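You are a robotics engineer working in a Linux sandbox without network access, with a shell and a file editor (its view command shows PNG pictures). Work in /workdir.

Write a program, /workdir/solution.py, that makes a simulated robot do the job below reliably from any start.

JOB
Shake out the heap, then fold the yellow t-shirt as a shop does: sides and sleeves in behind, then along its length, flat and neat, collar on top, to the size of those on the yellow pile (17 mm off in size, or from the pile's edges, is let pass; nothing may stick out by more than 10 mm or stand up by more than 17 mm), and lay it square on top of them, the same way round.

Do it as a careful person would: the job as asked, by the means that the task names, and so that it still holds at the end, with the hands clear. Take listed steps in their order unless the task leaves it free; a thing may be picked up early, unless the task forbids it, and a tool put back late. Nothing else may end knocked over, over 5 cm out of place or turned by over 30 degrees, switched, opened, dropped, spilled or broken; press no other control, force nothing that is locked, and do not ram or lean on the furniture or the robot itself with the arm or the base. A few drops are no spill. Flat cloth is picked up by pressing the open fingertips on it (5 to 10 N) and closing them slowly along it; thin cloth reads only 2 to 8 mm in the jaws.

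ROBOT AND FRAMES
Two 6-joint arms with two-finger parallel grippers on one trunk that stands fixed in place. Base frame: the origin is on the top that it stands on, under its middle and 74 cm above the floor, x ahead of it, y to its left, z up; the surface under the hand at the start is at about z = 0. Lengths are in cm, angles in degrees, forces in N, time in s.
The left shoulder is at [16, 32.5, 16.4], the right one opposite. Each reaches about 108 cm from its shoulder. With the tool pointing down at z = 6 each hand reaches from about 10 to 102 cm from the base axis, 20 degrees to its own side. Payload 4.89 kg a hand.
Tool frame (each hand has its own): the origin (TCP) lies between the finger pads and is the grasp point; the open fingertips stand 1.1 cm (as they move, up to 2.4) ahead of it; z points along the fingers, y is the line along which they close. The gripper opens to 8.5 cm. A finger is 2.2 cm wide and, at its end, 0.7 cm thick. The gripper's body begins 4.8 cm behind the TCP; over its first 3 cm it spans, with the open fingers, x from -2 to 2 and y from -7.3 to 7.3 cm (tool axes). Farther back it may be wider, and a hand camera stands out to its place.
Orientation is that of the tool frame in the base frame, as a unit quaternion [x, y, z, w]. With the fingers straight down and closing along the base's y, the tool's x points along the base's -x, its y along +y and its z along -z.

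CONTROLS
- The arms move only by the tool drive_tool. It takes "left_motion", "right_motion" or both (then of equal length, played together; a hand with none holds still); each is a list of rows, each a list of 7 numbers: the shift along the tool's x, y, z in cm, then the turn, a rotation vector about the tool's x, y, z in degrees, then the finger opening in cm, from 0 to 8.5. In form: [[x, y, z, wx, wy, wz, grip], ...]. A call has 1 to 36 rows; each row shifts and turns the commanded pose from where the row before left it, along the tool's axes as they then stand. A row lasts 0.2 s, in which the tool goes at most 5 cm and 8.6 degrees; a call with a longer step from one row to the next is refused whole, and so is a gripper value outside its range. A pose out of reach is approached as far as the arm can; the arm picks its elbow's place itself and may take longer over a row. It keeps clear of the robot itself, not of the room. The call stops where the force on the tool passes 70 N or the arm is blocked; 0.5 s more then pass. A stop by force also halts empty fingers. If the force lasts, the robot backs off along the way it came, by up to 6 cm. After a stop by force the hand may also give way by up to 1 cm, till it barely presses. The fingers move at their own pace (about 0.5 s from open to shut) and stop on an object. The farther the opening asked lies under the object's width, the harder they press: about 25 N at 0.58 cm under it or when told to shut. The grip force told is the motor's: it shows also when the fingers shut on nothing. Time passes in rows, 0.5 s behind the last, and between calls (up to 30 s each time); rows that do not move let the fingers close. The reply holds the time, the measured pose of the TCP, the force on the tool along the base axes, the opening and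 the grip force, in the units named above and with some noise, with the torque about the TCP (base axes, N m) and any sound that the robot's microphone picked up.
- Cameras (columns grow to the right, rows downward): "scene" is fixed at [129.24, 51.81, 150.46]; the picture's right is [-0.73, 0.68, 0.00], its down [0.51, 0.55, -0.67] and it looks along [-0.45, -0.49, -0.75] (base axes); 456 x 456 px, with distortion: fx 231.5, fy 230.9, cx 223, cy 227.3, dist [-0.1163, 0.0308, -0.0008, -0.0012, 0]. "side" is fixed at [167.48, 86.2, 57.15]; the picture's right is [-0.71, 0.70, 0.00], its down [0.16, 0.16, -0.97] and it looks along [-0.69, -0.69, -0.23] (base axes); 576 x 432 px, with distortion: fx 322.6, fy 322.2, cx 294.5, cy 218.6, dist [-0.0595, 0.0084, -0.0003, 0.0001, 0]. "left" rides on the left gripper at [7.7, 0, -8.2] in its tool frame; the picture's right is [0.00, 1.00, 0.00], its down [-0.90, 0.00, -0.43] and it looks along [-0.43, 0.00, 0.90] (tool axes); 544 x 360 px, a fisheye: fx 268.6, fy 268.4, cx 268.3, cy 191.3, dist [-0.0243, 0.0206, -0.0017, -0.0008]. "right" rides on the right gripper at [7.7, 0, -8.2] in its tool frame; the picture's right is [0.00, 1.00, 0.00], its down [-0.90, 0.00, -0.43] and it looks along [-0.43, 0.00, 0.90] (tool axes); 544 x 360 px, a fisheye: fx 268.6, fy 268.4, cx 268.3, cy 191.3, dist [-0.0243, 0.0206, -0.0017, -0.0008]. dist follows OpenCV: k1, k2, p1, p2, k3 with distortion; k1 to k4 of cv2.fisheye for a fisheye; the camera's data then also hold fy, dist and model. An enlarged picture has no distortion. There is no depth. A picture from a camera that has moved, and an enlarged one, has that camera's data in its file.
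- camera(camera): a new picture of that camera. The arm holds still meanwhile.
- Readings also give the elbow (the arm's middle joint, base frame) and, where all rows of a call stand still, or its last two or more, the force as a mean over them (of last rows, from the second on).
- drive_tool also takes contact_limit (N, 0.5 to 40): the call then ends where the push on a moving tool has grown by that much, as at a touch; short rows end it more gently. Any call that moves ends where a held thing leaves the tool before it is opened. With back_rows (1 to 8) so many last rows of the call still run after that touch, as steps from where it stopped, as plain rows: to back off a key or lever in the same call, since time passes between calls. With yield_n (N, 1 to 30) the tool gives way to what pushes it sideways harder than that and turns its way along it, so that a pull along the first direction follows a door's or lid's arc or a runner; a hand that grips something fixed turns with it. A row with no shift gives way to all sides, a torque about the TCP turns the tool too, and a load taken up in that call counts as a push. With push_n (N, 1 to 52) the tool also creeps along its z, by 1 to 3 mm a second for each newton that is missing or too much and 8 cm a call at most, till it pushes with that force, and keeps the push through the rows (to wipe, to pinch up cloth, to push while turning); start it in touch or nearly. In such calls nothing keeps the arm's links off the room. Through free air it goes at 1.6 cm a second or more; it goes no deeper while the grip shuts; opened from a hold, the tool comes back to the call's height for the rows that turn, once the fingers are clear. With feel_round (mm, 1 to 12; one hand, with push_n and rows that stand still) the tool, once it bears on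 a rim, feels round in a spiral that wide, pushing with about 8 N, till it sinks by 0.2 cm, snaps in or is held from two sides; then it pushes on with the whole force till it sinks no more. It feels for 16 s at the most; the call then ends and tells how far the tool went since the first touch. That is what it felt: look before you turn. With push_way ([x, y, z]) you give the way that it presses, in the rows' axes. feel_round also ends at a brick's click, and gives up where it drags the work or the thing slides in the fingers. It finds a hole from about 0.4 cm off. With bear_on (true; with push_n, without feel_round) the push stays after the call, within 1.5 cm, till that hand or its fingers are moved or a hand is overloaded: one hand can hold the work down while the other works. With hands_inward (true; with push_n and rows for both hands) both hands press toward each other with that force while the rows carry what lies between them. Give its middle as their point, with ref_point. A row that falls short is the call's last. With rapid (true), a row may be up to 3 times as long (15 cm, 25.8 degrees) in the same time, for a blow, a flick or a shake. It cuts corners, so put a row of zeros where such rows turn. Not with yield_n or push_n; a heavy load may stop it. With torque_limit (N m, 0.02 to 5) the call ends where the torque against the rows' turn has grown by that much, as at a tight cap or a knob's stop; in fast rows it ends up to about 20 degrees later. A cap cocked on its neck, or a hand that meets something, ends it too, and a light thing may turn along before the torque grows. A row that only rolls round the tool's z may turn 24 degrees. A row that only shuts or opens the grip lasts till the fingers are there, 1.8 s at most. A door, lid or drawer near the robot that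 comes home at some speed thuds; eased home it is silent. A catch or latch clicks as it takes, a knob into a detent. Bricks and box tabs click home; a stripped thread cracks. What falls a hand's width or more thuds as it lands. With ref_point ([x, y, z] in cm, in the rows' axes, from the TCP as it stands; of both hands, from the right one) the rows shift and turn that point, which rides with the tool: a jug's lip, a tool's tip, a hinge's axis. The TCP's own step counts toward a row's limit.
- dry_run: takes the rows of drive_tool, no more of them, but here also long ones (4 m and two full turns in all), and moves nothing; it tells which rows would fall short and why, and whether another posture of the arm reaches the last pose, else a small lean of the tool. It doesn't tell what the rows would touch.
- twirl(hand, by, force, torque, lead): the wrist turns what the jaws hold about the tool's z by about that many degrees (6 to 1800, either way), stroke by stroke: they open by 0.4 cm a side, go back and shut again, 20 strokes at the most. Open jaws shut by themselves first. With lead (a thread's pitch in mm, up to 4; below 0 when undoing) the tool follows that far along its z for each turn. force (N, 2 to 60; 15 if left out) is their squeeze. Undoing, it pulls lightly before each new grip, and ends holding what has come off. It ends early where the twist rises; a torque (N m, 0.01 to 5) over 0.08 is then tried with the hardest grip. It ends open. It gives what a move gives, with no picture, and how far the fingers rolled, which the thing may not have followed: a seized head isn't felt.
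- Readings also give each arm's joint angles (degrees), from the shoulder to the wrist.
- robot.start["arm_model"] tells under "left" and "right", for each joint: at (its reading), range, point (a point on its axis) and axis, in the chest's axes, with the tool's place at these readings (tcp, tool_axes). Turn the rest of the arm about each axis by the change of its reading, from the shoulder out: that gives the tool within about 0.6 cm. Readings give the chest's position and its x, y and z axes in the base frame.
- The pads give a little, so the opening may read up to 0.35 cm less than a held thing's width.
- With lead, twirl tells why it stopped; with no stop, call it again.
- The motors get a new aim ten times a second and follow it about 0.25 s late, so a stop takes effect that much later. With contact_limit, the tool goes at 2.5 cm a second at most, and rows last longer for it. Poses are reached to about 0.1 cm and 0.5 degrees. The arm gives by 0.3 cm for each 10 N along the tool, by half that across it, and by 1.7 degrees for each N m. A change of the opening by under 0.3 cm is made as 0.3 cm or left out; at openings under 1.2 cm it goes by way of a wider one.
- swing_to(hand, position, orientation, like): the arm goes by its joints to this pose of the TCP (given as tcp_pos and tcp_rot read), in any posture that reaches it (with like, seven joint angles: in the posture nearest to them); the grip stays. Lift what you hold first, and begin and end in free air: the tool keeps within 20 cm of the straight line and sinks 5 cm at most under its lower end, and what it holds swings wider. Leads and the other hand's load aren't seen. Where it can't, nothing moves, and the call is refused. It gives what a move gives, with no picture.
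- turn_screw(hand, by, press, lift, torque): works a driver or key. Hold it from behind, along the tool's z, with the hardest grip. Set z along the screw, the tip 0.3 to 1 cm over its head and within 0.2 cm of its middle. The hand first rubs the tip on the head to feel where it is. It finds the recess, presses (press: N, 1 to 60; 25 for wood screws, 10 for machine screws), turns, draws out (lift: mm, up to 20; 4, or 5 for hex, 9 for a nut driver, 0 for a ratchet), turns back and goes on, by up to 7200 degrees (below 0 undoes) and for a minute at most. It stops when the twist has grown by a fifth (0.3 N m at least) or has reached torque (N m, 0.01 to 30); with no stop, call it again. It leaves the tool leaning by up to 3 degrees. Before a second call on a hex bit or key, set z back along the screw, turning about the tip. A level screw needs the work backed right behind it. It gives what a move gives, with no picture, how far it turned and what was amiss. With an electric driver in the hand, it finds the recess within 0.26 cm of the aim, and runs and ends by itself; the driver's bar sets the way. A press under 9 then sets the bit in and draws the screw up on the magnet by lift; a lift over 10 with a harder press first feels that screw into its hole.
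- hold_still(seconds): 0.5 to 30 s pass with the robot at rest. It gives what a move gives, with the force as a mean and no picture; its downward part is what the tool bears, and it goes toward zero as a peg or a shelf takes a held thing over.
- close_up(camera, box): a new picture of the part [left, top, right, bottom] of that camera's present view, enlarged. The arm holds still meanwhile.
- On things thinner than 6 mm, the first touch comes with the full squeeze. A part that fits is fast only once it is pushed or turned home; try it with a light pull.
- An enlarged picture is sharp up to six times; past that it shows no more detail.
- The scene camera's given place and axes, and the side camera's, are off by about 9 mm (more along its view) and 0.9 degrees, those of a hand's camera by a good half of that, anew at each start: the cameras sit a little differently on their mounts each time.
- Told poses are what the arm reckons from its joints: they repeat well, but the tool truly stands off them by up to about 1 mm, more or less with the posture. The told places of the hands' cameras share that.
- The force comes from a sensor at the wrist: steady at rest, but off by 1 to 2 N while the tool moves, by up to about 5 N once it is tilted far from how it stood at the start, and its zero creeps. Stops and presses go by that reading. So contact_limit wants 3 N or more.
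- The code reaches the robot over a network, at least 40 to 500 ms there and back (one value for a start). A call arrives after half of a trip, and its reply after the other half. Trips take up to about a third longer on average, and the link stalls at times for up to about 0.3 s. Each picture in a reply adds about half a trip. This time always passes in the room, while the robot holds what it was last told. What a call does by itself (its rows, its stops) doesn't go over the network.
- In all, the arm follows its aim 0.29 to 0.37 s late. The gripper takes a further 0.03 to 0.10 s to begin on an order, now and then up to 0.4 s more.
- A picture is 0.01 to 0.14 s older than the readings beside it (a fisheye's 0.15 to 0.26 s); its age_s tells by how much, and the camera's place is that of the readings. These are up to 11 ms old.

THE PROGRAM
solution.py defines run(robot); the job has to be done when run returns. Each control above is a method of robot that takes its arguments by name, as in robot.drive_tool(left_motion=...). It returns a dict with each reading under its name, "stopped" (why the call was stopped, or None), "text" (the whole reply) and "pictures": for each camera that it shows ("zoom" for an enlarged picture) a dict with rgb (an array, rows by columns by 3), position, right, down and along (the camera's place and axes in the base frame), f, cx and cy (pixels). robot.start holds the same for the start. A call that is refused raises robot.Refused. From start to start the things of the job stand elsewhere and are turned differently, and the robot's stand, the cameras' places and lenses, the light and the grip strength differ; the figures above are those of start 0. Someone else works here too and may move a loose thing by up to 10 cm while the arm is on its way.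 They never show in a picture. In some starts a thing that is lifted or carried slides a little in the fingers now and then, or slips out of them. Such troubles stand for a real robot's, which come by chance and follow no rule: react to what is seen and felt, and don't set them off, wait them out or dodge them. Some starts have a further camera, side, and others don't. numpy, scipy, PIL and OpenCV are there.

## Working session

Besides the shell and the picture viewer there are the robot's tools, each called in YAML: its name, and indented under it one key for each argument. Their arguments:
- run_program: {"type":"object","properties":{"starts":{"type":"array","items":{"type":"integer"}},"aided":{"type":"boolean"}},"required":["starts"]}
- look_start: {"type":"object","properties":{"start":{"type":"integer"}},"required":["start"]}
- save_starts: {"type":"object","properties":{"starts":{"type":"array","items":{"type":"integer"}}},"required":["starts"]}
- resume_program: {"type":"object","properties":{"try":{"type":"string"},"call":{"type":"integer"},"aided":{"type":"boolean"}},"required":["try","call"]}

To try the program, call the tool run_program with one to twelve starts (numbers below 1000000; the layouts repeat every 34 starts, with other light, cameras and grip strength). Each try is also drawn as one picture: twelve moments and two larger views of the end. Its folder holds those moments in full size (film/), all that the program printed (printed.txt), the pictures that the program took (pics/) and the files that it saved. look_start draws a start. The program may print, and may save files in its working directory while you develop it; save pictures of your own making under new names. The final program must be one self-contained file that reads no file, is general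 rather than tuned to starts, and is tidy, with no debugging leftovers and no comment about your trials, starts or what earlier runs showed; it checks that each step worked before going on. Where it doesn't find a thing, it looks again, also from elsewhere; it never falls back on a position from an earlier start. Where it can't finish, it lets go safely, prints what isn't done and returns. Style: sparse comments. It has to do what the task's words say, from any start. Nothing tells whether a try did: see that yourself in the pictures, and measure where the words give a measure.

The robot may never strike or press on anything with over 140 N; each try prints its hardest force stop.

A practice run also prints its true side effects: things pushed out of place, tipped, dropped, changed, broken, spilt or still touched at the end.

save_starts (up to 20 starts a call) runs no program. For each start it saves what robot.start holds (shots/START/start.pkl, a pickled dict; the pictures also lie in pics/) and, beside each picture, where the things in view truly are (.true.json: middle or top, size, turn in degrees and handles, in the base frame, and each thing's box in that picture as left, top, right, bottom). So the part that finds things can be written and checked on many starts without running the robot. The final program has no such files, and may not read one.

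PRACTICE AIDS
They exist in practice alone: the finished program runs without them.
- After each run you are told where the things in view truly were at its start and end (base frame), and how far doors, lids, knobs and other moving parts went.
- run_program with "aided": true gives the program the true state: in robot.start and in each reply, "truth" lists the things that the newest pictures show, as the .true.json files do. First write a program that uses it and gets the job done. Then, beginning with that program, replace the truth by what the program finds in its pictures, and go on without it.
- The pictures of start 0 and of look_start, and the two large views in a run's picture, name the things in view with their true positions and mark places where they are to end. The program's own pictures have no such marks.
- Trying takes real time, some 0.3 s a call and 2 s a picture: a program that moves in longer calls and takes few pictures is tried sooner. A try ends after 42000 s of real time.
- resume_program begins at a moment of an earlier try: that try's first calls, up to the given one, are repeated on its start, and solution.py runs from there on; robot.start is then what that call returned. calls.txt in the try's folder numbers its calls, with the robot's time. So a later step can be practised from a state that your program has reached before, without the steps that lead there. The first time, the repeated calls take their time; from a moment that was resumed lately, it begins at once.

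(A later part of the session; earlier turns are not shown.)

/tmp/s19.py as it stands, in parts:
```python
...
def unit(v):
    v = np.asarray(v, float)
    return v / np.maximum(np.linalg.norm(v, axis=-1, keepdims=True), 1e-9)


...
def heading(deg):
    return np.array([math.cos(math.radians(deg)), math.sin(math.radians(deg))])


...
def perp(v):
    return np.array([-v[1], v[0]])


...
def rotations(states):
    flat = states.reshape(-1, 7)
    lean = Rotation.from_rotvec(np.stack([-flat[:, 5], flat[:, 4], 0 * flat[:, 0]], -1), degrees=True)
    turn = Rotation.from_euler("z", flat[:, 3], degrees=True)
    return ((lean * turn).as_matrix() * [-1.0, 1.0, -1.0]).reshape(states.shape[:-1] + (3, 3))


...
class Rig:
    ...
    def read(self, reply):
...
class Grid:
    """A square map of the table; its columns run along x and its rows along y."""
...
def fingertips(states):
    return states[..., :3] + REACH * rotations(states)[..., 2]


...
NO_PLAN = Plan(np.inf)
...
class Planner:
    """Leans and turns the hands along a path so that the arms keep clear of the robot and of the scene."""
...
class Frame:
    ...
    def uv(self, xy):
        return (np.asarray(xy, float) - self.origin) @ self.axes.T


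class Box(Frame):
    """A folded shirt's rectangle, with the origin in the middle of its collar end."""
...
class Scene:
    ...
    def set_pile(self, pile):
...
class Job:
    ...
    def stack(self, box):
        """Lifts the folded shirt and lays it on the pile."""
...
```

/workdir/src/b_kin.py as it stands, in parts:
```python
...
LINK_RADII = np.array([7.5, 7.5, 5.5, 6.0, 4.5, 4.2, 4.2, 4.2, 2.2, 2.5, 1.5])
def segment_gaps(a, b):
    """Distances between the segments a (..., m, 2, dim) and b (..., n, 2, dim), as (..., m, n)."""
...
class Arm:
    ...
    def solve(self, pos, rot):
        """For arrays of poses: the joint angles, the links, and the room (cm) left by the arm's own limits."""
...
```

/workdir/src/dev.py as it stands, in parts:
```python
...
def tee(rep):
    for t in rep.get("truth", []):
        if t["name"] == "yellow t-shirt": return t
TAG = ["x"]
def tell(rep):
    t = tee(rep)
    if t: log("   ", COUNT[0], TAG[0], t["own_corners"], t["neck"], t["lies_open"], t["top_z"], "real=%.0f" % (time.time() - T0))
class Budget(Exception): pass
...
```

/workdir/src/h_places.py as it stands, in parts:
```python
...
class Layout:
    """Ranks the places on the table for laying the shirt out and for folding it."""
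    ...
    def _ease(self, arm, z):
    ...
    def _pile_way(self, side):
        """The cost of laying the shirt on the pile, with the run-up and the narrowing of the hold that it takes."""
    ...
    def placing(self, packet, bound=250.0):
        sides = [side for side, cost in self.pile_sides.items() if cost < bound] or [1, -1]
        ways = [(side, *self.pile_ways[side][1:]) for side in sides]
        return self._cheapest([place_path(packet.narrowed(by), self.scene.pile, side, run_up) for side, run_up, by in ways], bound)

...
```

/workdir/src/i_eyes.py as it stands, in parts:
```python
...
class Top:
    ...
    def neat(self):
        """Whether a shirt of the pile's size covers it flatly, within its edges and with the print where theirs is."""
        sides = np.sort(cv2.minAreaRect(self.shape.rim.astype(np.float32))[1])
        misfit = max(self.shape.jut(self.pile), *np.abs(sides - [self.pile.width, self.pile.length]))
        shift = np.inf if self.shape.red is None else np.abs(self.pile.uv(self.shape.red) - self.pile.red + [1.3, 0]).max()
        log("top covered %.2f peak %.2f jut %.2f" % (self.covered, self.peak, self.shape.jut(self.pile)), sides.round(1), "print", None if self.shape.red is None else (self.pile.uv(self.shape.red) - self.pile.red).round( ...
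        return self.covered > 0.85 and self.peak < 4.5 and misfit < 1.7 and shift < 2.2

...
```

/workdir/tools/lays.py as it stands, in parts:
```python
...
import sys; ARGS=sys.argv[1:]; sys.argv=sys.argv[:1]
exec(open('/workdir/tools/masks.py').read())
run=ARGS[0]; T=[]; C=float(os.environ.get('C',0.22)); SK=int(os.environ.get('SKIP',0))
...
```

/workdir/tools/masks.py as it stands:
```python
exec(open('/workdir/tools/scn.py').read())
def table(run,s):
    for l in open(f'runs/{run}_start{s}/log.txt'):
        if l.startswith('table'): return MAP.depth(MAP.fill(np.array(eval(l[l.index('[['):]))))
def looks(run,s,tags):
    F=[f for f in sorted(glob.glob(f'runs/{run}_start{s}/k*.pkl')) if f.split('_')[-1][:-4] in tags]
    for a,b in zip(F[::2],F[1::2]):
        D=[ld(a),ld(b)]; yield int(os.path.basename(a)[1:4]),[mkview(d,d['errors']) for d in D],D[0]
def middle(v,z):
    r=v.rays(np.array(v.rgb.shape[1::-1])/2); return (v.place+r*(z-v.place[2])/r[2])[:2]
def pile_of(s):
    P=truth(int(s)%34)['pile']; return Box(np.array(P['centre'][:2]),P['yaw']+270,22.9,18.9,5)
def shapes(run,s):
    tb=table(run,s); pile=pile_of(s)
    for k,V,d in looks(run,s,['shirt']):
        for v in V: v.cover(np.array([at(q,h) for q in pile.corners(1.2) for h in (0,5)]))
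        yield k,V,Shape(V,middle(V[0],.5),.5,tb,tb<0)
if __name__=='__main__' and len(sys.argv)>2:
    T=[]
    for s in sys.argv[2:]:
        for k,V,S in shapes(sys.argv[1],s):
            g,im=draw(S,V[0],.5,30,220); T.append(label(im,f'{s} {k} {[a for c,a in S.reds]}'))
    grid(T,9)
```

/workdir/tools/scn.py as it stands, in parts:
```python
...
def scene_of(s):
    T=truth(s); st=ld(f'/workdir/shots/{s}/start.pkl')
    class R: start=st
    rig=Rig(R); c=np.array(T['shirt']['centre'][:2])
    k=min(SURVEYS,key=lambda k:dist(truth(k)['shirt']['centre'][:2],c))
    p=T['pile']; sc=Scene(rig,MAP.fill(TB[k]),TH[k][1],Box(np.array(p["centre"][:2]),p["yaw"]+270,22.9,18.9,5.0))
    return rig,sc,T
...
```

```bash
cd /workdir; export OMP_NUM_THREADS=1; cat src/b_kin.py; cat > /tmp/carry.py <<'E'
import sys,re; ARGS=sys.argv[1:]; sys.argv=sys.argv[:1]
exec(open('/workdir/tools/masks.py').read())
log=lambda *a:None
num=lambda l:[float(x) for x in re.findall(r'-?\d+\.?\d*(?:e[+-]?\d+)?',l.replace('float64',''))]
for a in ARGS:
    run,s=a.split(':'); txt=open(f'runs/{run}_start{s}/log.txt').read(); txt=txt[:txt.index('\ntop covered')]
    sk=num(txt[txt.rindex('\nstack'):].split('\n')[1]); pl=num([l for l in txt.split('\n') if l.startswith('pile [')][-1])
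    rig,sc,T=scene_of(int(s)%34); sc.set_pile(Box(np.array(pl[:2]),*pl[2:6]))
    L=Layout.__new__(Layout); L.planner=Planner(rig,sc); L.scene=sc; L.arms=rig.arms; L.grid=Grid((15,0),92,4.0)
    L.ease={z:[L._ease(a,z) for a in L.arms] for z in (0.0,)}
    L.pile_ways={side:L._pile_way(side) for side in (1,-1)}; L.pile_sides={k:w[0] for k,w in L.pile_ways.items()}
    box=Box(np.array(sk[:2])+sk[3]/2*heading(sk[2]),sk[2],sk[3],sk[4]); p=L.placing(box); print('==',a,round(p.cost,1),L.pile_ways,p.twists)
    for st,g in zip(p.states,p.stages):
        tips=fingertips(st); ln=unit(tips[0,:2]-tips[1,:2]); ends=np.array([tips[0]+np.r_[ln*2,0],tips.mean(0),tips[1]-np.r_[ln*2,0]])
        cur=np.stack([ends,np.c_[ends[:,:2],np.maximum(ends[:,2]-22,0)]],1)
        gaps=[(segment_gaps(rig.arms[i].solve(st[i,:3],rotations(st[i]))[1][:4],cur)-LINK_RADII[:4,None]).min(1).round(0).astype(int).tolist() for i in (0,1)]
        print(g.ljust(6),tips.round(0).astype(int).tolist(),'splay',(st[:,4:6]@ln).round(),'roll',(st[:,4:6]@perp(ln)).round(),'curtain',gaps)
E
python /tmp/carry.py 019:68 019:74 019:69
```

```text
# ---------------------------------------------------------------- arm geometry

UPPER, FORE, OFFSET, WRIST, FLANGE = 42.5, 39.2, 13.4, 10.0, 24.2
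MAST = np.array([[[0, 0, 0], [0, 0, 6]], [[-7, 0, 10], [4, 0, 10]], [[0, 0, 8], [-15, 0, 78]],
                 [[-13, 0, 78], [-13, 0, 90]]], float)
MAST_RADII, MAST_X = np.array([5.5, 4.5, 2.5, 6.0]), -8.0
MAST_SLACK = np.array([0.5, 0.5, 1.0, 1.5, 2.0, 2.5, 2.5, 2.5, 2.5])
LINK_RADII = np.array([7.5, 7.5, 5.5, 6.0, 4.5, 4.2, 4.2, 4.2, 2.2, 2.5, 1.5])


def segment_gaps(a, b):
    """Distances between the segments a (..., m, 2, dim) and b (..., n, 2, dim), as (..., m, n)."""
    a, b = (np.moveaxis(x, (-2, -1), (0, 1)).astype(np.float32, order="C") for x in (a[..., :, None, :, :], b[..., None, :, :, :]))
    u, v, w = a[1] - a[0], b[1] - b[0], [p - q for p, q in zip(a[0], b[0])]
    uu, vv, uv, uw, vw = (sum(p * q for p, q in zip(x, y)) for x, y in ((u, u), (v, v), (u, v), (u, w), (v, w)))
    s = np.clip((uv * vw - vv * uw) / np.maximum(uu * vv - uv * uv, 1e-3), 0, 1)
    t = np.clip((uv * s + vw) / (vv + 1e-6), 0, 1)
    s = np.clip((uv * t - uw) / (uu + 1e-6), 0, 1)
    return np.sqrt(sum((z + s * x - t * y) ** 2 for x, y, z in zip(u, v, w)))


class Arm:
    """Closed-form posture (elbow up) of one arm, with its links as capsules."""

    def __init__(self, start, hand):
        model = start["arm_model"][hand]
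        self.base = np.array(model["point"][0]) + start["chest position"]
        self.side = model["axis"][0][2]
        self.limits = np.delete(np.array(model["range"]), 2, axis=0)

    def solve(self, pos, rot):
        """For arrays of poses: the joint angles, the links, and the room (cm) left by the arm's own limits."""
        x, y, z = rot[..., 0], rot[..., 1], rot[..., 2]
        wrist = pos - FLANGE * z
        d = wrist - self.base
        radius = np.hypot(d[..., 0], d[..., 1])
        az = np.arctan2(d[..., 1], d[..., 0]) - self.side * np.arcsin(np.minimum(OFFSET / (radius + 1e-9), 1))
        out = np.stack([np.cos(az), np.sin(az), 0 * az], -1)
        across = self.side * np.cross(UP, out)
        axis5 = self.side * unit(np.cross(z, across))
        elbow_end = d - WRIST * axis5
        r, h = (elbow_end * out).sum(-1), elbow_end[..., 2]
        span = np.hypot(r, h)
        bend = np.arccos(np.clip((span ** 2 - UPPER ** 2 - FORE ** 2) / (2 * UPPER * FORE), -1, 1))
        lift = np.arctan2(r, h) - np.arctan2(FORE * np.sin(bend), UPPER + FORE * np.cos(bend))
        joints = np.degrees(np.stack([
            self.side * ((az + np.pi) % (2 * np.pi) - np.pi), lift, bend,
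            lift + bend + np.arctan2(axis5[..., 2], (axis5 * out).sum(-1)),
            np.arccos(np.clip((z * across).sum(-1), -1, 1)),
            self.side * np.arctan2((axis5 * y).sum(-1), -(axis5 * x).sum(-1))], -1))
        base = self.base + 0 * pos
        elbow = base + UPPER * (np.sin(lift)[..., None] * out + np.cos(lift)[..., None] * UP)
        knuckle = wrist - WRIST * axis5
        lens = pos + 7.7 * x - 9.0 * z
        links = np.stack([np.stack(ends, -2) for ends in (
            (base - 16 * UP, base + UP), (base, base + 15 * across), (base + 13.8 * across, elbow + 13.8 * across),
            (elbow + 15 * across, elbow + across), (elbow + 0.7 * across, knuckle - 12.7 * across),
            (knuckle - 14 * across, knuckle), (knuckle - 1.5 * axis5, wrist), (wrist - 1.5 * z, pos - 10 * z),
            (lens - 2 * y, lens + 2 * y), (pos - 6 * z - 4.5 * y, pos - 6 * z + 4.5 * y), (pos - 4 * z, pos + z))], -3)
        joint_room = np.minimum(joints - self.limits[:, 0], self.limits[:, 1] - joints)
        joint_room[..., 4] = np.minimum(joints[..., 4], 180 - joints[..., 4]) - 15
        own = segment_gaps(links[..., :3, :, :], links[..., 5:, :, :]) - LINK_RADII[:3, None] - LINK_RADII[5:]
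        hand = segment_gaps(links[..., 4:5, :, :], links[..., 8:, :, :]) - LINK_RADII[4] - LINK_RADII[8:]
        mast = segment_gaps(MAST, links[..., 2:, :, :]) - MAST_RADII[:, None] - LINK_RADII[2:] + MAST_SLACK
        room = np.minimum.reduce([joint_room.min(-1) / 2, UPPER + FORE - span, radius - OFFSET - 3,
                                  own.min((-1, -2)), hand.min((-1, -2)), mast.min((-1, -2))])
        return joints, links, room


def arms_gap(links_a, links_b):
    return (segment_gaps(links_a, links_b) - LINK_RADII[:, None] - LINK_RADII).min((-1, -2))


def arms_gaps(links_a, links_b, far=6.5):
    """The gap for each of one arm's postures with each of the other's; wide gaps are not worked out."""
    means = [links.mean(0) for links in (links_a, links_b)]
    spread = [np.linalg.norm(links - mean, axis=-1).max((0, 2)) + LINK_RADII for links, mean in zip((links_a, links_b), means)]
    m, n = np.nonzero(segment_gaps(*means) - spread[0][:, None] - spread[1] < far)
    gaps = segment_gaps(links_a.swapaxes(0, 1)[m], links_b.swapaxes(0, 1)[n])
    return (gaps - (LINK_RADII[m] + LINK_RADII[n])[:, None, None]).min(0, initial=far)
== 019:68 15.4 {1: (np.float64(12.049295505663636), 6.0, 0.0), -1: (np.float64(4.5047522883298186), 6.0, 0.0)} (0, 0)
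above  [[39, 14, 6], [46, 1, 6]] splay [  5. -10.] roll [-8. -8.] curtain [[34, 32, 34, 58], [50, 49, 49, 57]]
pinch  [[39, 14, 0], [46, 1, 0]] splay [  5. -10.] roll [-8. -8.] curtain [[34, 34, 36, 60], [50, 50, 51, 58]]
lift   [[36, 12, 4], [43, -1, 4]] splay [ 10. -10.] roll [ 0. -0.] curtain [[33, 32, 34, 60], [47, 46, 48, 60]]
lift   [[32, 10, 10], [39, -2, 10]] splay [ 10. -10.] roll [ 0. -0.] curtain [[32, 30, 32, 59], [43, 41, 43, 58]]
lift   [[29, 9, 16], [36, -4, 16]] splay [ 10. -10.] roll [ 0. -0.] curtain [[31, 28, 30, 57], [40, 37, 39, 57]]
lift   [[27, 8, 22], [34, -5, 22]] splay [ 10. -10.] roll [ 0. -0.] curtain [[31, 28, 30, 55], [38, 35, 37, 54]]
lift   [[27, 7, 25], [34, -5, 25]] splay [ 10. -10.] roll [ 0. -0.] curtain [[31, 28, 30, 53], [38, 35, 37, 53]]
lift   [[24, 15, 27], [34, 4, 27]] splay [ 10. -10.] roll [5. 5.] curtain [[23, 21, 23, 52], [46, 44, 46, 54]]
lift   [[21, 21, 27], [34, 15, 27]] splay [ 10. -10.] roll [10. 10.] curtain [[16, 15, 17, 49], [56, 52, 51, 54]]
lift   [[19, 28, 28], [34, 25, 28]] splay [ 10. -10.] roll [20. 15.] curtain [[10, 10, 14, 45], [64, 58, 51, 51]]
lift   [[18, 34, 28], [33, 36, 28]] splay [10. -5.] roll [30. 30.] curtain [[5, 5, 12, 40], [69, 63, 51, 50]]
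lift   [[17, 41, 28], [31, 46, 28]] splay [15.  5.] roll [40. 45.] curtain [[2, 2, 13, 38], [75, 69, 49, 48]]
lift   [[17, 47, 29], [28, 57, 28]] splay [15. 20.] roll [45. 60.] curtain [[3, 3, 15, 38], [81, 76, 45, 44]]
lay    [[17, 47, 26], [28, 57, 25]] splay [15. 20.] roll [45. 60.] curtain [[3, 3, 15, 40], [81, 76, 46, 44]]
lay    [[20, 45, 20], [31, 54, 20]] splay [ 5. 15.] roll [30. 55.] curtain [[5, 5, 12, 44], [79, 74, 46, 44]]
lay    [[24, 39, 16], [35, 49, 16]] splay [ 5. 10.] roll [20. 45.] curtain [[9, 8, 12, 48], [74, 69, 45, 44]]
lay    [[28, 34, 12], [39, 43, 12]] splay [10. 10.] roll [15. 40.] curtain [[15, 14, 17, 53], [70, 65, 46, 45]]
lay    [[31, 30, 9], [42, 40, 9]] splay [15. 20.] roll [15. 45.] curtain [[19, 20, 23, 56], [67, 62, 47, 46]]
lay    [[33, 28, 7], [44, 37, 7]] splay [15. 20.] roll [15. 45.] curtain [[22, 23, 26, 57], [66, 61, 47, 46]]
open   [[35, 26, 8], [46, 35, 7]] splay [20. 25.] roll [15. 55.] curtain [[25, 26, 29, 57], [64, 59, 44, 43]]
rise   [[35, 26, 13], [46, 35, 13]] splay [20. 25.] roll [15. 55.] curtain [[25, 25, 28, 55], [64, 59, 44, 43]]
== 019:74 7.8 {1: (np.float64(25.782394259732754), 3.0, 2.0), -1: (np.float64(5.690679568855761), 6.0, 0.0)} (180, 0)
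above  [[34, 12, 7], [35, -1, 7]] splay [ 15. -15.] roll [8. 8.] curtain [[32, 30, 32, 61], [41, 40, 42, 61]]
pinch  [[34, 12, 1], [35, -1, 1]] splay [ 15. -15.] roll [8. 8.] curtain [[32, 32, 34, 61], [41, 41, 43, 61]]
lift   [[37, 12, 4], [38, -1, 4]] splay [ 20. -15.] roll [ 0. -0.] curtain [[34, 32, 34, 60], [43, 42, 44, 60]]
lift   [[41, 12, 10], [42, 0, 10]] splay [ 20. -15.] roll [ 0. -0.] curtain [[37, 33, 35, 59], [46, 44, 46, 59]]
lift   [[45, 13, 16], [46, 0, 16]] splay [ 20. -15.] roll [ 0. -0.] curtain [[40, 36, 38, 57], [49, 46, 48, 57]]
lift   [[47, 13, 22], [48, 0, 22]] splay [ 20. -15.] roll [ 0. -0.] curtain [[42, 38, 40, 55], [51, 48, 49, 55]]
lift   [[47, 13, 26], [48, 0, 25]] splay [ 20. -15.] roll [ 0. -0.] curtain [[42, 38, 40, 54], [51, 48, 49, 54]]
lift   [[45, 21, 27], [44, 9, 27]] splay [ 20. -15.] roll [ 0. -0.] curtain [[36, 31, 33, 51], [54, 52, 51, 54]]
lift   [[42, 30, 27], [39, 17, 27]] splay [ 20. -15.] roll [-0. -5.] curtain [[31, 23, 26, 45], [59, 56, 53, 54]]
lift   [[40, 38, 28], [34, 26, 28]] splay [ 20. -15.] roll [ -0. -10.] curtain [[25, 13, 16, 38], [65, 62, 54, 54]]
lift   [[37, 46, 28], [30, 36, 28]] splay [ 20. -10.] roll [ -0. -20.] curtain [[16, 6, 9, 33], [72, 69, 52, 52]]
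lift   [[34, 54, 28], [25, 45, 28]] splay [15. -5.] roll [ -5. -40.] curtain [[10, 6, 9, 33], [80, 76, 54, 53]]
lift   [[31, 61, 29], [21, 55, 28]] splay [15.  0.] roll [-10. -55.] curtain [[10, 10, 15, 35], [89, 85, 55, 55]]
lay    [[31, 61, 26], [21, 55, 25]] splay [15.  0.] roll [-15. -55.] curtain [[10, 10, 16, 37], [89, 85, 56, 55]]
lay    [[33, 58, 21], [23, 52, 20]] splay [20.  0.] roll [-20. -40.] curtain [[10, 9, 15, 39], [86, 83, 55, 55]]
lay    [[37, 52, 17], [26, 46, 16]] splay [25.  0.] roll [-30. -30.] curtain [[11, 11, 15, 40], [81, 78, 55, 55]]
lay    [[40, 47, 13], [30, 40, 12]] splay [25. -5.] roll [-30. -30.] curtain [[15, 13, 16, 42], [76, 73, 58, 57]]
lay    [[43, 42, 9], [32, 35, 9]] splay [ 25. -10.] roll [-25. -25.] curtain [[18, 16, 18, 45], [73, 70, 59, 59]]
lay    [[45, 39, 7], [34, 33, 7]] splay [ 20. -15.] roll [-20. -20.] curtain [[21, 19, 21, 47], [71, 69, 60, 59]]
open   [[46, 37, 8], [35, 30, 8]] splay [ 20. -15.] roll [-20. -20.] curtain [[23, 20, 22, 47], [69, 67, 60, 59]]
rise   [[46, 37, 13], [35, 30, 13]] splay [ 20. -15.] roll [-20. -20.] curtain [[23, 19, 21, 43], [69, 66, 59, 59]]
== 019:69 1.1 {1: (np.float64(13.106336131939509), 6.0, 0.0), -1: (np.float64(0.6250746416478553), 6.0, 0.0)} (0, 0)
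above  [[27, 0, 6], [40, -6, 6]] splay [ 10. -10.] roll [8. 8.] curtain [[38, 38, 40, 59], [40, 33, 35, 56]]
pinch  [[27, 0, 0], [40, -6, 0]] splay [ 10. -10.] roll [8. 8.] curtain [[38, 39, 42, 60], [40, 35, 37, 58]]
lift   [[28, 3, 4], [41, -3, 4]] splay [ 10. -10.] roll [-0.  0.] curtain [[36, 36, 38, 60], [43, 38, 40, 56]]
lift   [[30, 7, 10], [43, 1, 10]] splay [ 10. -10.] roll [-0.  0.] curtain [[33, 32, 34, 59], [47, 41, 42, 53]]
lift   [[32, 10, 16], [44, 4, 16]] splay [ 10. -10.] roll [-0.  0.] curtain [[32, 29, 31, 57], [50, 44, 44, 51]]
lift   [[33, 12, 22], [45, 6, 22]] splay [ 10. -10.] roll [-0.  0.] curtain [[31, 28, 30, 55], [53, 46, 45, 48]]
lift   [[33, 12, 25], [45, 6, 25]] splay [ 10. -10.] roll [-0.  0.] curtain [[31, 28, 30, 54], [53, 47, 44, 46]]
lift   [[31, 21, 27], [40, 11, 27]] splay [ 10. -10.] roll [ 0. -0.] curtain [[23, 19, 21, 50], [56, 54, 50, 51]]
lift   [[29, 30, 28], [35, 17, 28]] splay [ 10. -10.] roll [-5. -0.] curtain [[17, 11, 13, 45], [57, 55, 51, 52]]
lift   [[28, 37, 28], [29, 23, 28]] splay [ 10. -10.] roll [-10.  -0.] curtain [[14, 7, 10, 38], [60, 58, 52, 52]]
lift   [[27, 44, 29], [24, 31, 29]] splay [  5. -15.] roll [-20.  -5.] curtain [[12, 2, 5, 33], [65, 63, 54, 53]]
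lay    [[27, 44, 26], [24, 31, 26]] splay [ -0. -15.] roll [-20.  -5.] curtain [[12, 3, 6, 36], [65, 63, 55, 54]]
lay    [[30, 43, 21], [27, 30, 21]] splay [ -0. -15.] roll [-15.  -5.] curtain [[16, 7, 9, 41], [65, 63, 56, 56]]
lay    [[37, 41, 17], [34, 28, 17]] splay [  5. -15.] roll [-15. -10.] curtain [[23, 15, 17, 46], [66, 63, 56, 56]]
lay    [[43, 40, 13], [40, 26, 13]] splay [ 10. -15.] roll [-15. -15.] curtain [[29, 22, 24, 49], [67, 64, 56, 55]]
lay    [[48, 38, 9], [45, 25, 9]] splay [ 10. -15.] roll [-20. -20.] curtain [[34, 28, 31, 50], [68, 65, 55, 54]]
lay    [[51, 38, 7], [48, 24, 7]] splay [ 10. -15.] roll [-20. -20.] curtain [[37, 32, 35, 51], [69, 66, 55, 54]]
open   [[54, 37, 8], [51, 23, 8]] splay [ 10. -15.] roll [-20. -20.] curtain [[40, 35, 37, 51], [70, 67, 54, 54]]
rise   [[54, 37, 13], [51, 23, 13]] splay [ 10. -15.] roll [-20. -20.] curtain [[40, 34, 36, 48], [70, 67, 53, 52]]
```

```bash
cd /workdir; export OMP_NUM_THREADS=1; cat > /tmp/carry2.py <<'E'
import sys,re; ARGS=sys.argv[1:]; sys.argv=sys.argv[:1]
exec(open('/workdir/tools/masks.py').read())
log=lambda *a:None
num=lambda l:[float(x) for x in re.findall(r'-?\d+\.?\d*(?:e[+-]?\d+)?',l.replace('float64',''))]
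R=[]
for run in ARGS:
  for d in sorted(glob.glob(f'runs/{run}_start*')):
    s=d.split('start')[1]; txt=open(d+'/log.txt').read()
    if '\ntop covered' not in txt or (run,s) in (('015','2'),('017','19')): continue
    txt=txt[:txt.index('\ntop covered')]
    sk=num(txt[txt.rindex('\nstack'):].split('\n')[1]); pl=num([l for l in txt.split('\n') if l.startswith('pile [')][-1])
    i=txt.rindex('\nstrip'); st=num(txt[i:].split('\n')[1]+txt[i:].split('\n')[2].split(']')[0]); W=st[6:26]
    rig,sc,T=scene_of(int(s)%34); sc.set_pile(Box(np.array(pl[:2]),*pl[2:6])); P=sc.pile
    L=Layout.__new__(Layout); L.planner=Planner(rig,sc); L.scene=sc; L.arms=rig.arms; L.grid=Grid((15,0),92,4.0)
    L.ease={z:[L._ease(a,z) for a in L.arms] for z in (0.0,)}
    L.pile_ways={side:L._pile_way(side) for side in (1,-1)}; L.pile_sides={k:w[0] for k,w in L.pile_ways.items()}
    box=Box(np.array(sk[:2])+sk[3]/2*heading(sk[2]),sk[2],sk[3],sk[4]); p=L.placing(box)
    if p is NO_PLAN: continue
    tips=fingertips(p.states); ln=unit(tips[:,0,:2]-tips[:,1,:2]); out=np.einsum('khi,ki->kh',p.states[...,4:6],ln)*[1,-1]
    k=np.flatnonzero(p.stages=='lay')[0]; ch=(out[1]-out[k-2:k+4].mean(0)); v=P.uv(tips[-1,:,:2])[:,1]; o=np.argsort(v)
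    roll=np.einsum('khi,ki->kh',p.states[...,4:6],np.c_[-ln[:,1],ln[:,0]])[k-2:k+4].mean(0)*np.sign(perp(ln[-1])@P.axes[0])
    t=[x for x in ld(sorted(glob.glob(d+'/k*final.pkl'))[0])['truth'] if x['name']=='yellow t-shirt'][0]
    oc=np.sort(P.uv(np.array(t['own_corners'])[:2,:2])[:,1]); c=P.uv(np.array(t['corners'])[:,:2]); c=c[np.argsort(c[:,0])]; sh=np.sort(c[:2,1]); n=P.uv(t['neck'][:2])[1]
    print(run,s.rjust(2),'inward -v,+v',ch[o].round(),'roll',roll[o].round(),'sh',sh.round(1),'neck %.1f'%n,'hem',oc.round(1),'widen %.1f'%(np.ptp(sh)-max(W[1:5])),flush=True)
    R.append([*ch[o],*roll[o],*sh,n,*oc,max(W[1:5]),W[-2]])
import pickle; pickle.dump(R,open('/tmp/c2_%s.pkl'%ARGS[0],'wb'))
E
python /tmp/carry2.py 015 016 > /tmp/c1.txt 2>&1 & python /tmp/carry2.py 017 018 019 > /tmp/c2.txt 2>&1; wait; cat /tmp/c1.txt /tmp/c2.txt; python - <<'E'
import pickle,numpy as np
R=np.array(pickle.load(open('/tmp/c2_015.pkl','rb'))+pickle.load(open('/tmp/c2_017.pkl','rb')))
np.set_printoptions(precision=3,suppress=True)
for name,y in (('sh-',R[:,4]),('sh+',R[:,5]),('neck',R[:,6]),('hem-',R[:,7]),('hem+',R[:,8]),('width',R[:,5]-R[:,4])):
    X=np.c_[np.ones(len(R)),R[:,0],R[:,1],R[:,2:4],R[:,9]-18,R[:,10]-17]
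    b=np.linalg.lstsq(X,y,rcond=None)[0]; r=y-X@b; se=np.sqrt(np.diag(np.linalg.inv(X.T@X))*r.var()*len(y)/(len(y)-7))
    print(name,b,'t',(b/se).round(1),'sd %.2f -> %.2f'%(y.std(),r.std()))
E
```

```text
015  1 inward -v,+v [-4.  7.] roll [ 6. 16.] sh [-10.    7.6] neck -0.3 hem [-5.8  6.2] widen -0.0
015 13 inward -v,+v [ 3. 21.] roll [31. 48.] sh [-11.   9.] neck -0.7 hem [-8.1  6.6] widen 0.9
015 14 inward -v,+v [-10.   1.] roll [-6. -3.] sh [-8.2  5. ] neck -0.4 hem [-5.2  6. ] widen -4.3
015 19 inward -v,+v [-21.   0.] roll [41.  3.] sh [-8.5  7. ] neck 0.3 hem [-3.4  3.5] widen -2.8
015 22 inward -v,+v [8. 2.] roll [42. 28.] sh [-11.4   9.1] neck -2.2 hem [-6.5  4.7] widen 1.4
015  3 inward -v,+v [44.  2.] roll [55.  6.] sh [-9.9 10.5] neck 0.6 hem [-3.7  7.8] widen 1.1
015  4 inward -v,+v [-30.  29.] roll [15. 43.] sh [-9.6 12. ] neck 1.0 hem [-3.6 11.4] widen 2.5
015  5 inward -v,+v [13.  6.] roll [48. 37.] sh [-11.    9.1] neck -1.0 hem [-8.5  4. ] widen 0.9
015  9 inward -v,+v [-4.  0.] roll [-1. -0.] sh [-10.   10.3] neck -0.0 hem [-3.5  6.2] widen 0.0
016  0 inward -v,+v [-6. 24.] roll [32. 51.] sh [-9.5  9.7] neck -1.4 hem [-5.1  7.7] widen 1.2
016  1 inward -v,+v [-7.  7.] roll [ 7. 15.] sh [-9.6  7.2] neck -0.7 hem [-5.2  3.1] widen -1.0
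016 11 inward -v,+v [-15.   3.] roll [ 3. -1.] sh [-9.6  7.7] neck -0.1 hem [-3.7  4.5] widen -1.0
016 19 inward -v,+v [-21.   0.] roll [41.  3.] sh [-7.4  7.6] neck -0.4 hem [-3.  4.] widen -1.7
016  2 inward -v,+v [-13.   3.] roll [ 5. -1.] sh [-9.   8.3] neck -1.2 hem [-5.3  3.1] widen -0.3
016 25 inward -v,+v [-4. -1.] roll [-17.  -3.] sh [-10.7   7.4] neck -2.6 hem [-4.5  3.9] widen -0.2
016 26 inward -v,+v [-2. -3.] roll [ 7. 16.] sh [-7.8  9.2] neck 1.2 hem [-2.7  7.5] widen -0.2
016  5 inward -v,+v [10.  7.] roll [47. 33.] sh [-10.7   7.8] neck -1.1 hem [-4.5  4. ] widen 0.6
016  9 inward -v,+v [-7.  0.] roll [-0.  0.] sh [-8.2  7.8] neck -1.2 hem [-4.4  5.1] widen -1.6
017 11 inward -v,+v [-15.   3.] roll [ 2. -1.] sh [-10.2   6.8] neck -2.1 hem [-5.1  5.6] widen -1.2
017 14 inward -v,+v [-10.   1.] roll [-6. -3.] sh [-9.8  6.9] neck -2.0 hem [-5.8  3.6] widen -1.9
017 15 inward -v,+v [ 0. -5.] roll [4. 2.] sh [-9.8  7.6] neck -1.2 hem [-6.3  3.8] widen -0.4
017 20 inward -v,+v [-18.   0.] roll [0. 2.] sh [-9.8  7.8] neck -0.1 hem [-5.7  3.4] widen 0.3
017 25 inward -v,+v [-4. -1.] roll [-20.  -3.] sh [-10.    7.6] neck -0.3 hem [-6.1  3.2] widen -0.6
017 28 inward -v,+v [7. 2.] roll [-6.  9.] sh [-9.4  9.1] neck -1.4 hem [-10.2   8.5] widen 0.0
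017  4 inward -v,+v [-39.  35.] roll [12. 42.] sh [-7.8 12.9] neck 0.1 hem [-5.5  9.6] widen 2.2
017  8 inward -v,+v [-7.  9.] roll [ 6. 16.] sh [-8.1  7.9] neck -1.2 hem [-6.7  5.6] widen -1.0
018 37 inward -v,+v [ 9. -8.] roll [47. 40.] sh [-10.1   8.5] neck -0.3 hem [-3.2  2.8] widen 0.6
018 41 inward -v,+v [2. 2.] roll [24. 19.] sh [-9.6  8. ] neck -0.9 hem [-2.6  3.5] widen -0.9
018 47 inward -v,+v [-3. 20.] roll [30. 48.] sh [-10.2  10.6] neck -1.4 hem [-3.5  7.4] widen 1.8
018 50 inward -v,+v [-23.   3.] roll [27.  2.] sh [-9.7  9. ] neck -0.9 hem [-3.   4.9] widen -0.4
018 55 inward -v,+v [-13.   0.] roll [0. 0.] sh [-7.8  9.9] neck 2.1 hem [-4.   3.1] widen -0.7
018 58 inward -v,+v [  2. -17.] roll [33. 39.] sh [-8.4  8.4] neck 0.6 hem [-0.9  6.1] widen -1.2
018 66 inward -v,+v [-1. 10.] roll [-0.  8.] sh [-9.7  9.5] neck -1.8 hem [-2.9  6.2] widen 0.8
019 68 inward -v,+v [-6. 24.] roll [32. 51.] sh [-9.  10.8] neck -0.0 hem [-4.8  8.4] widen 1.1
019 69 inward -v,+v [-4.  5.] roll [ 7. 16.] sh [-7.8  9.7] neck 0.2 hem [-3.2  4.9] widen -1.6
019 70 inward -v,+v [-13.   3.] roll [ 3. -1.] sh [-8.5  8.9] neck 0.4 hem [-3.3  2.9] widen -0.5
019 74 inward -v,+v [13. -4.] roll [42. 18.] sh [-8.8  8.1] neck 1.8 hem [-4.2  2.5] widen -0.8
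019 78 inward -v,+v [-0.  1.] roll [21. 14.] sh [-9.8  9.1] neck -0.9 hem [-4.2  4.5] widen 0.6
019 81 inward -v,+v [ 2. 21.] roll [28. 51.] sh [-7.8 10.7] neck -0.1 hem [-2.4  6.4] widen -0.9
019 84 inward -v,+v [-24.   3.] roll [27.  2.] sh [-9.   8.7] neck -1.1 hem [-2.4  3.5] widen -0.3
019 86 inward -v,+v [-10.   2.] roll [21. 14.] sh [-8.9  7.9] neck -1.0 hem [-3.5  3.1] widen -1.5
019 89 inward -v,+v [-13.  -0.] roll [0. 0.] sh [-9.4  8. ] neck -0.0 hem [-3.7  2.8] widen -0.6
sh- [-9.136 -0.017  0.012 -0.002 -0.002 -0.423 -0.354] t [-35.8  -1.4   0.5  -0.2  -0.1  -1.9  -2. ] sd 0.99 -> 0.82
sh+ [ 7.982 -0.003  0.061 -0.     0.017  0.773 -0.246] t [27.5 -0.2  2.4 -0.   1.2  3.  -1.2] sd 1.46 -> 0.93
neck [-0.603 -0.009 -0.011  0.006  0.006  0.026 -0.209] t [-2.  -0.6 -0.4  0.5  0.4  0.1 -1. ] sd 1.01 -> 0.98
hem- [-4.371 -0.043 -0.045  0.012  0.004  0.651 -1.348] t [-12.   -2.3  -1.4   0.9   0.2   2.   -5.2] sd 1.78 -> 1.17
hem+ [ 4.092  0.01   0.091 -0.014  0.032  0.108  0.663] t [ 9.5  0.4  2.4 -0.8  1.5  0.3  2.2] sd 2.06 -> 1.38
width [17.117  0.015  0.049  0.002  0.019  1.196  0.109] t [56.7  1.   1.9  0.2  1.3  4.5  0.5] sd 1.68 -> 0.97
```

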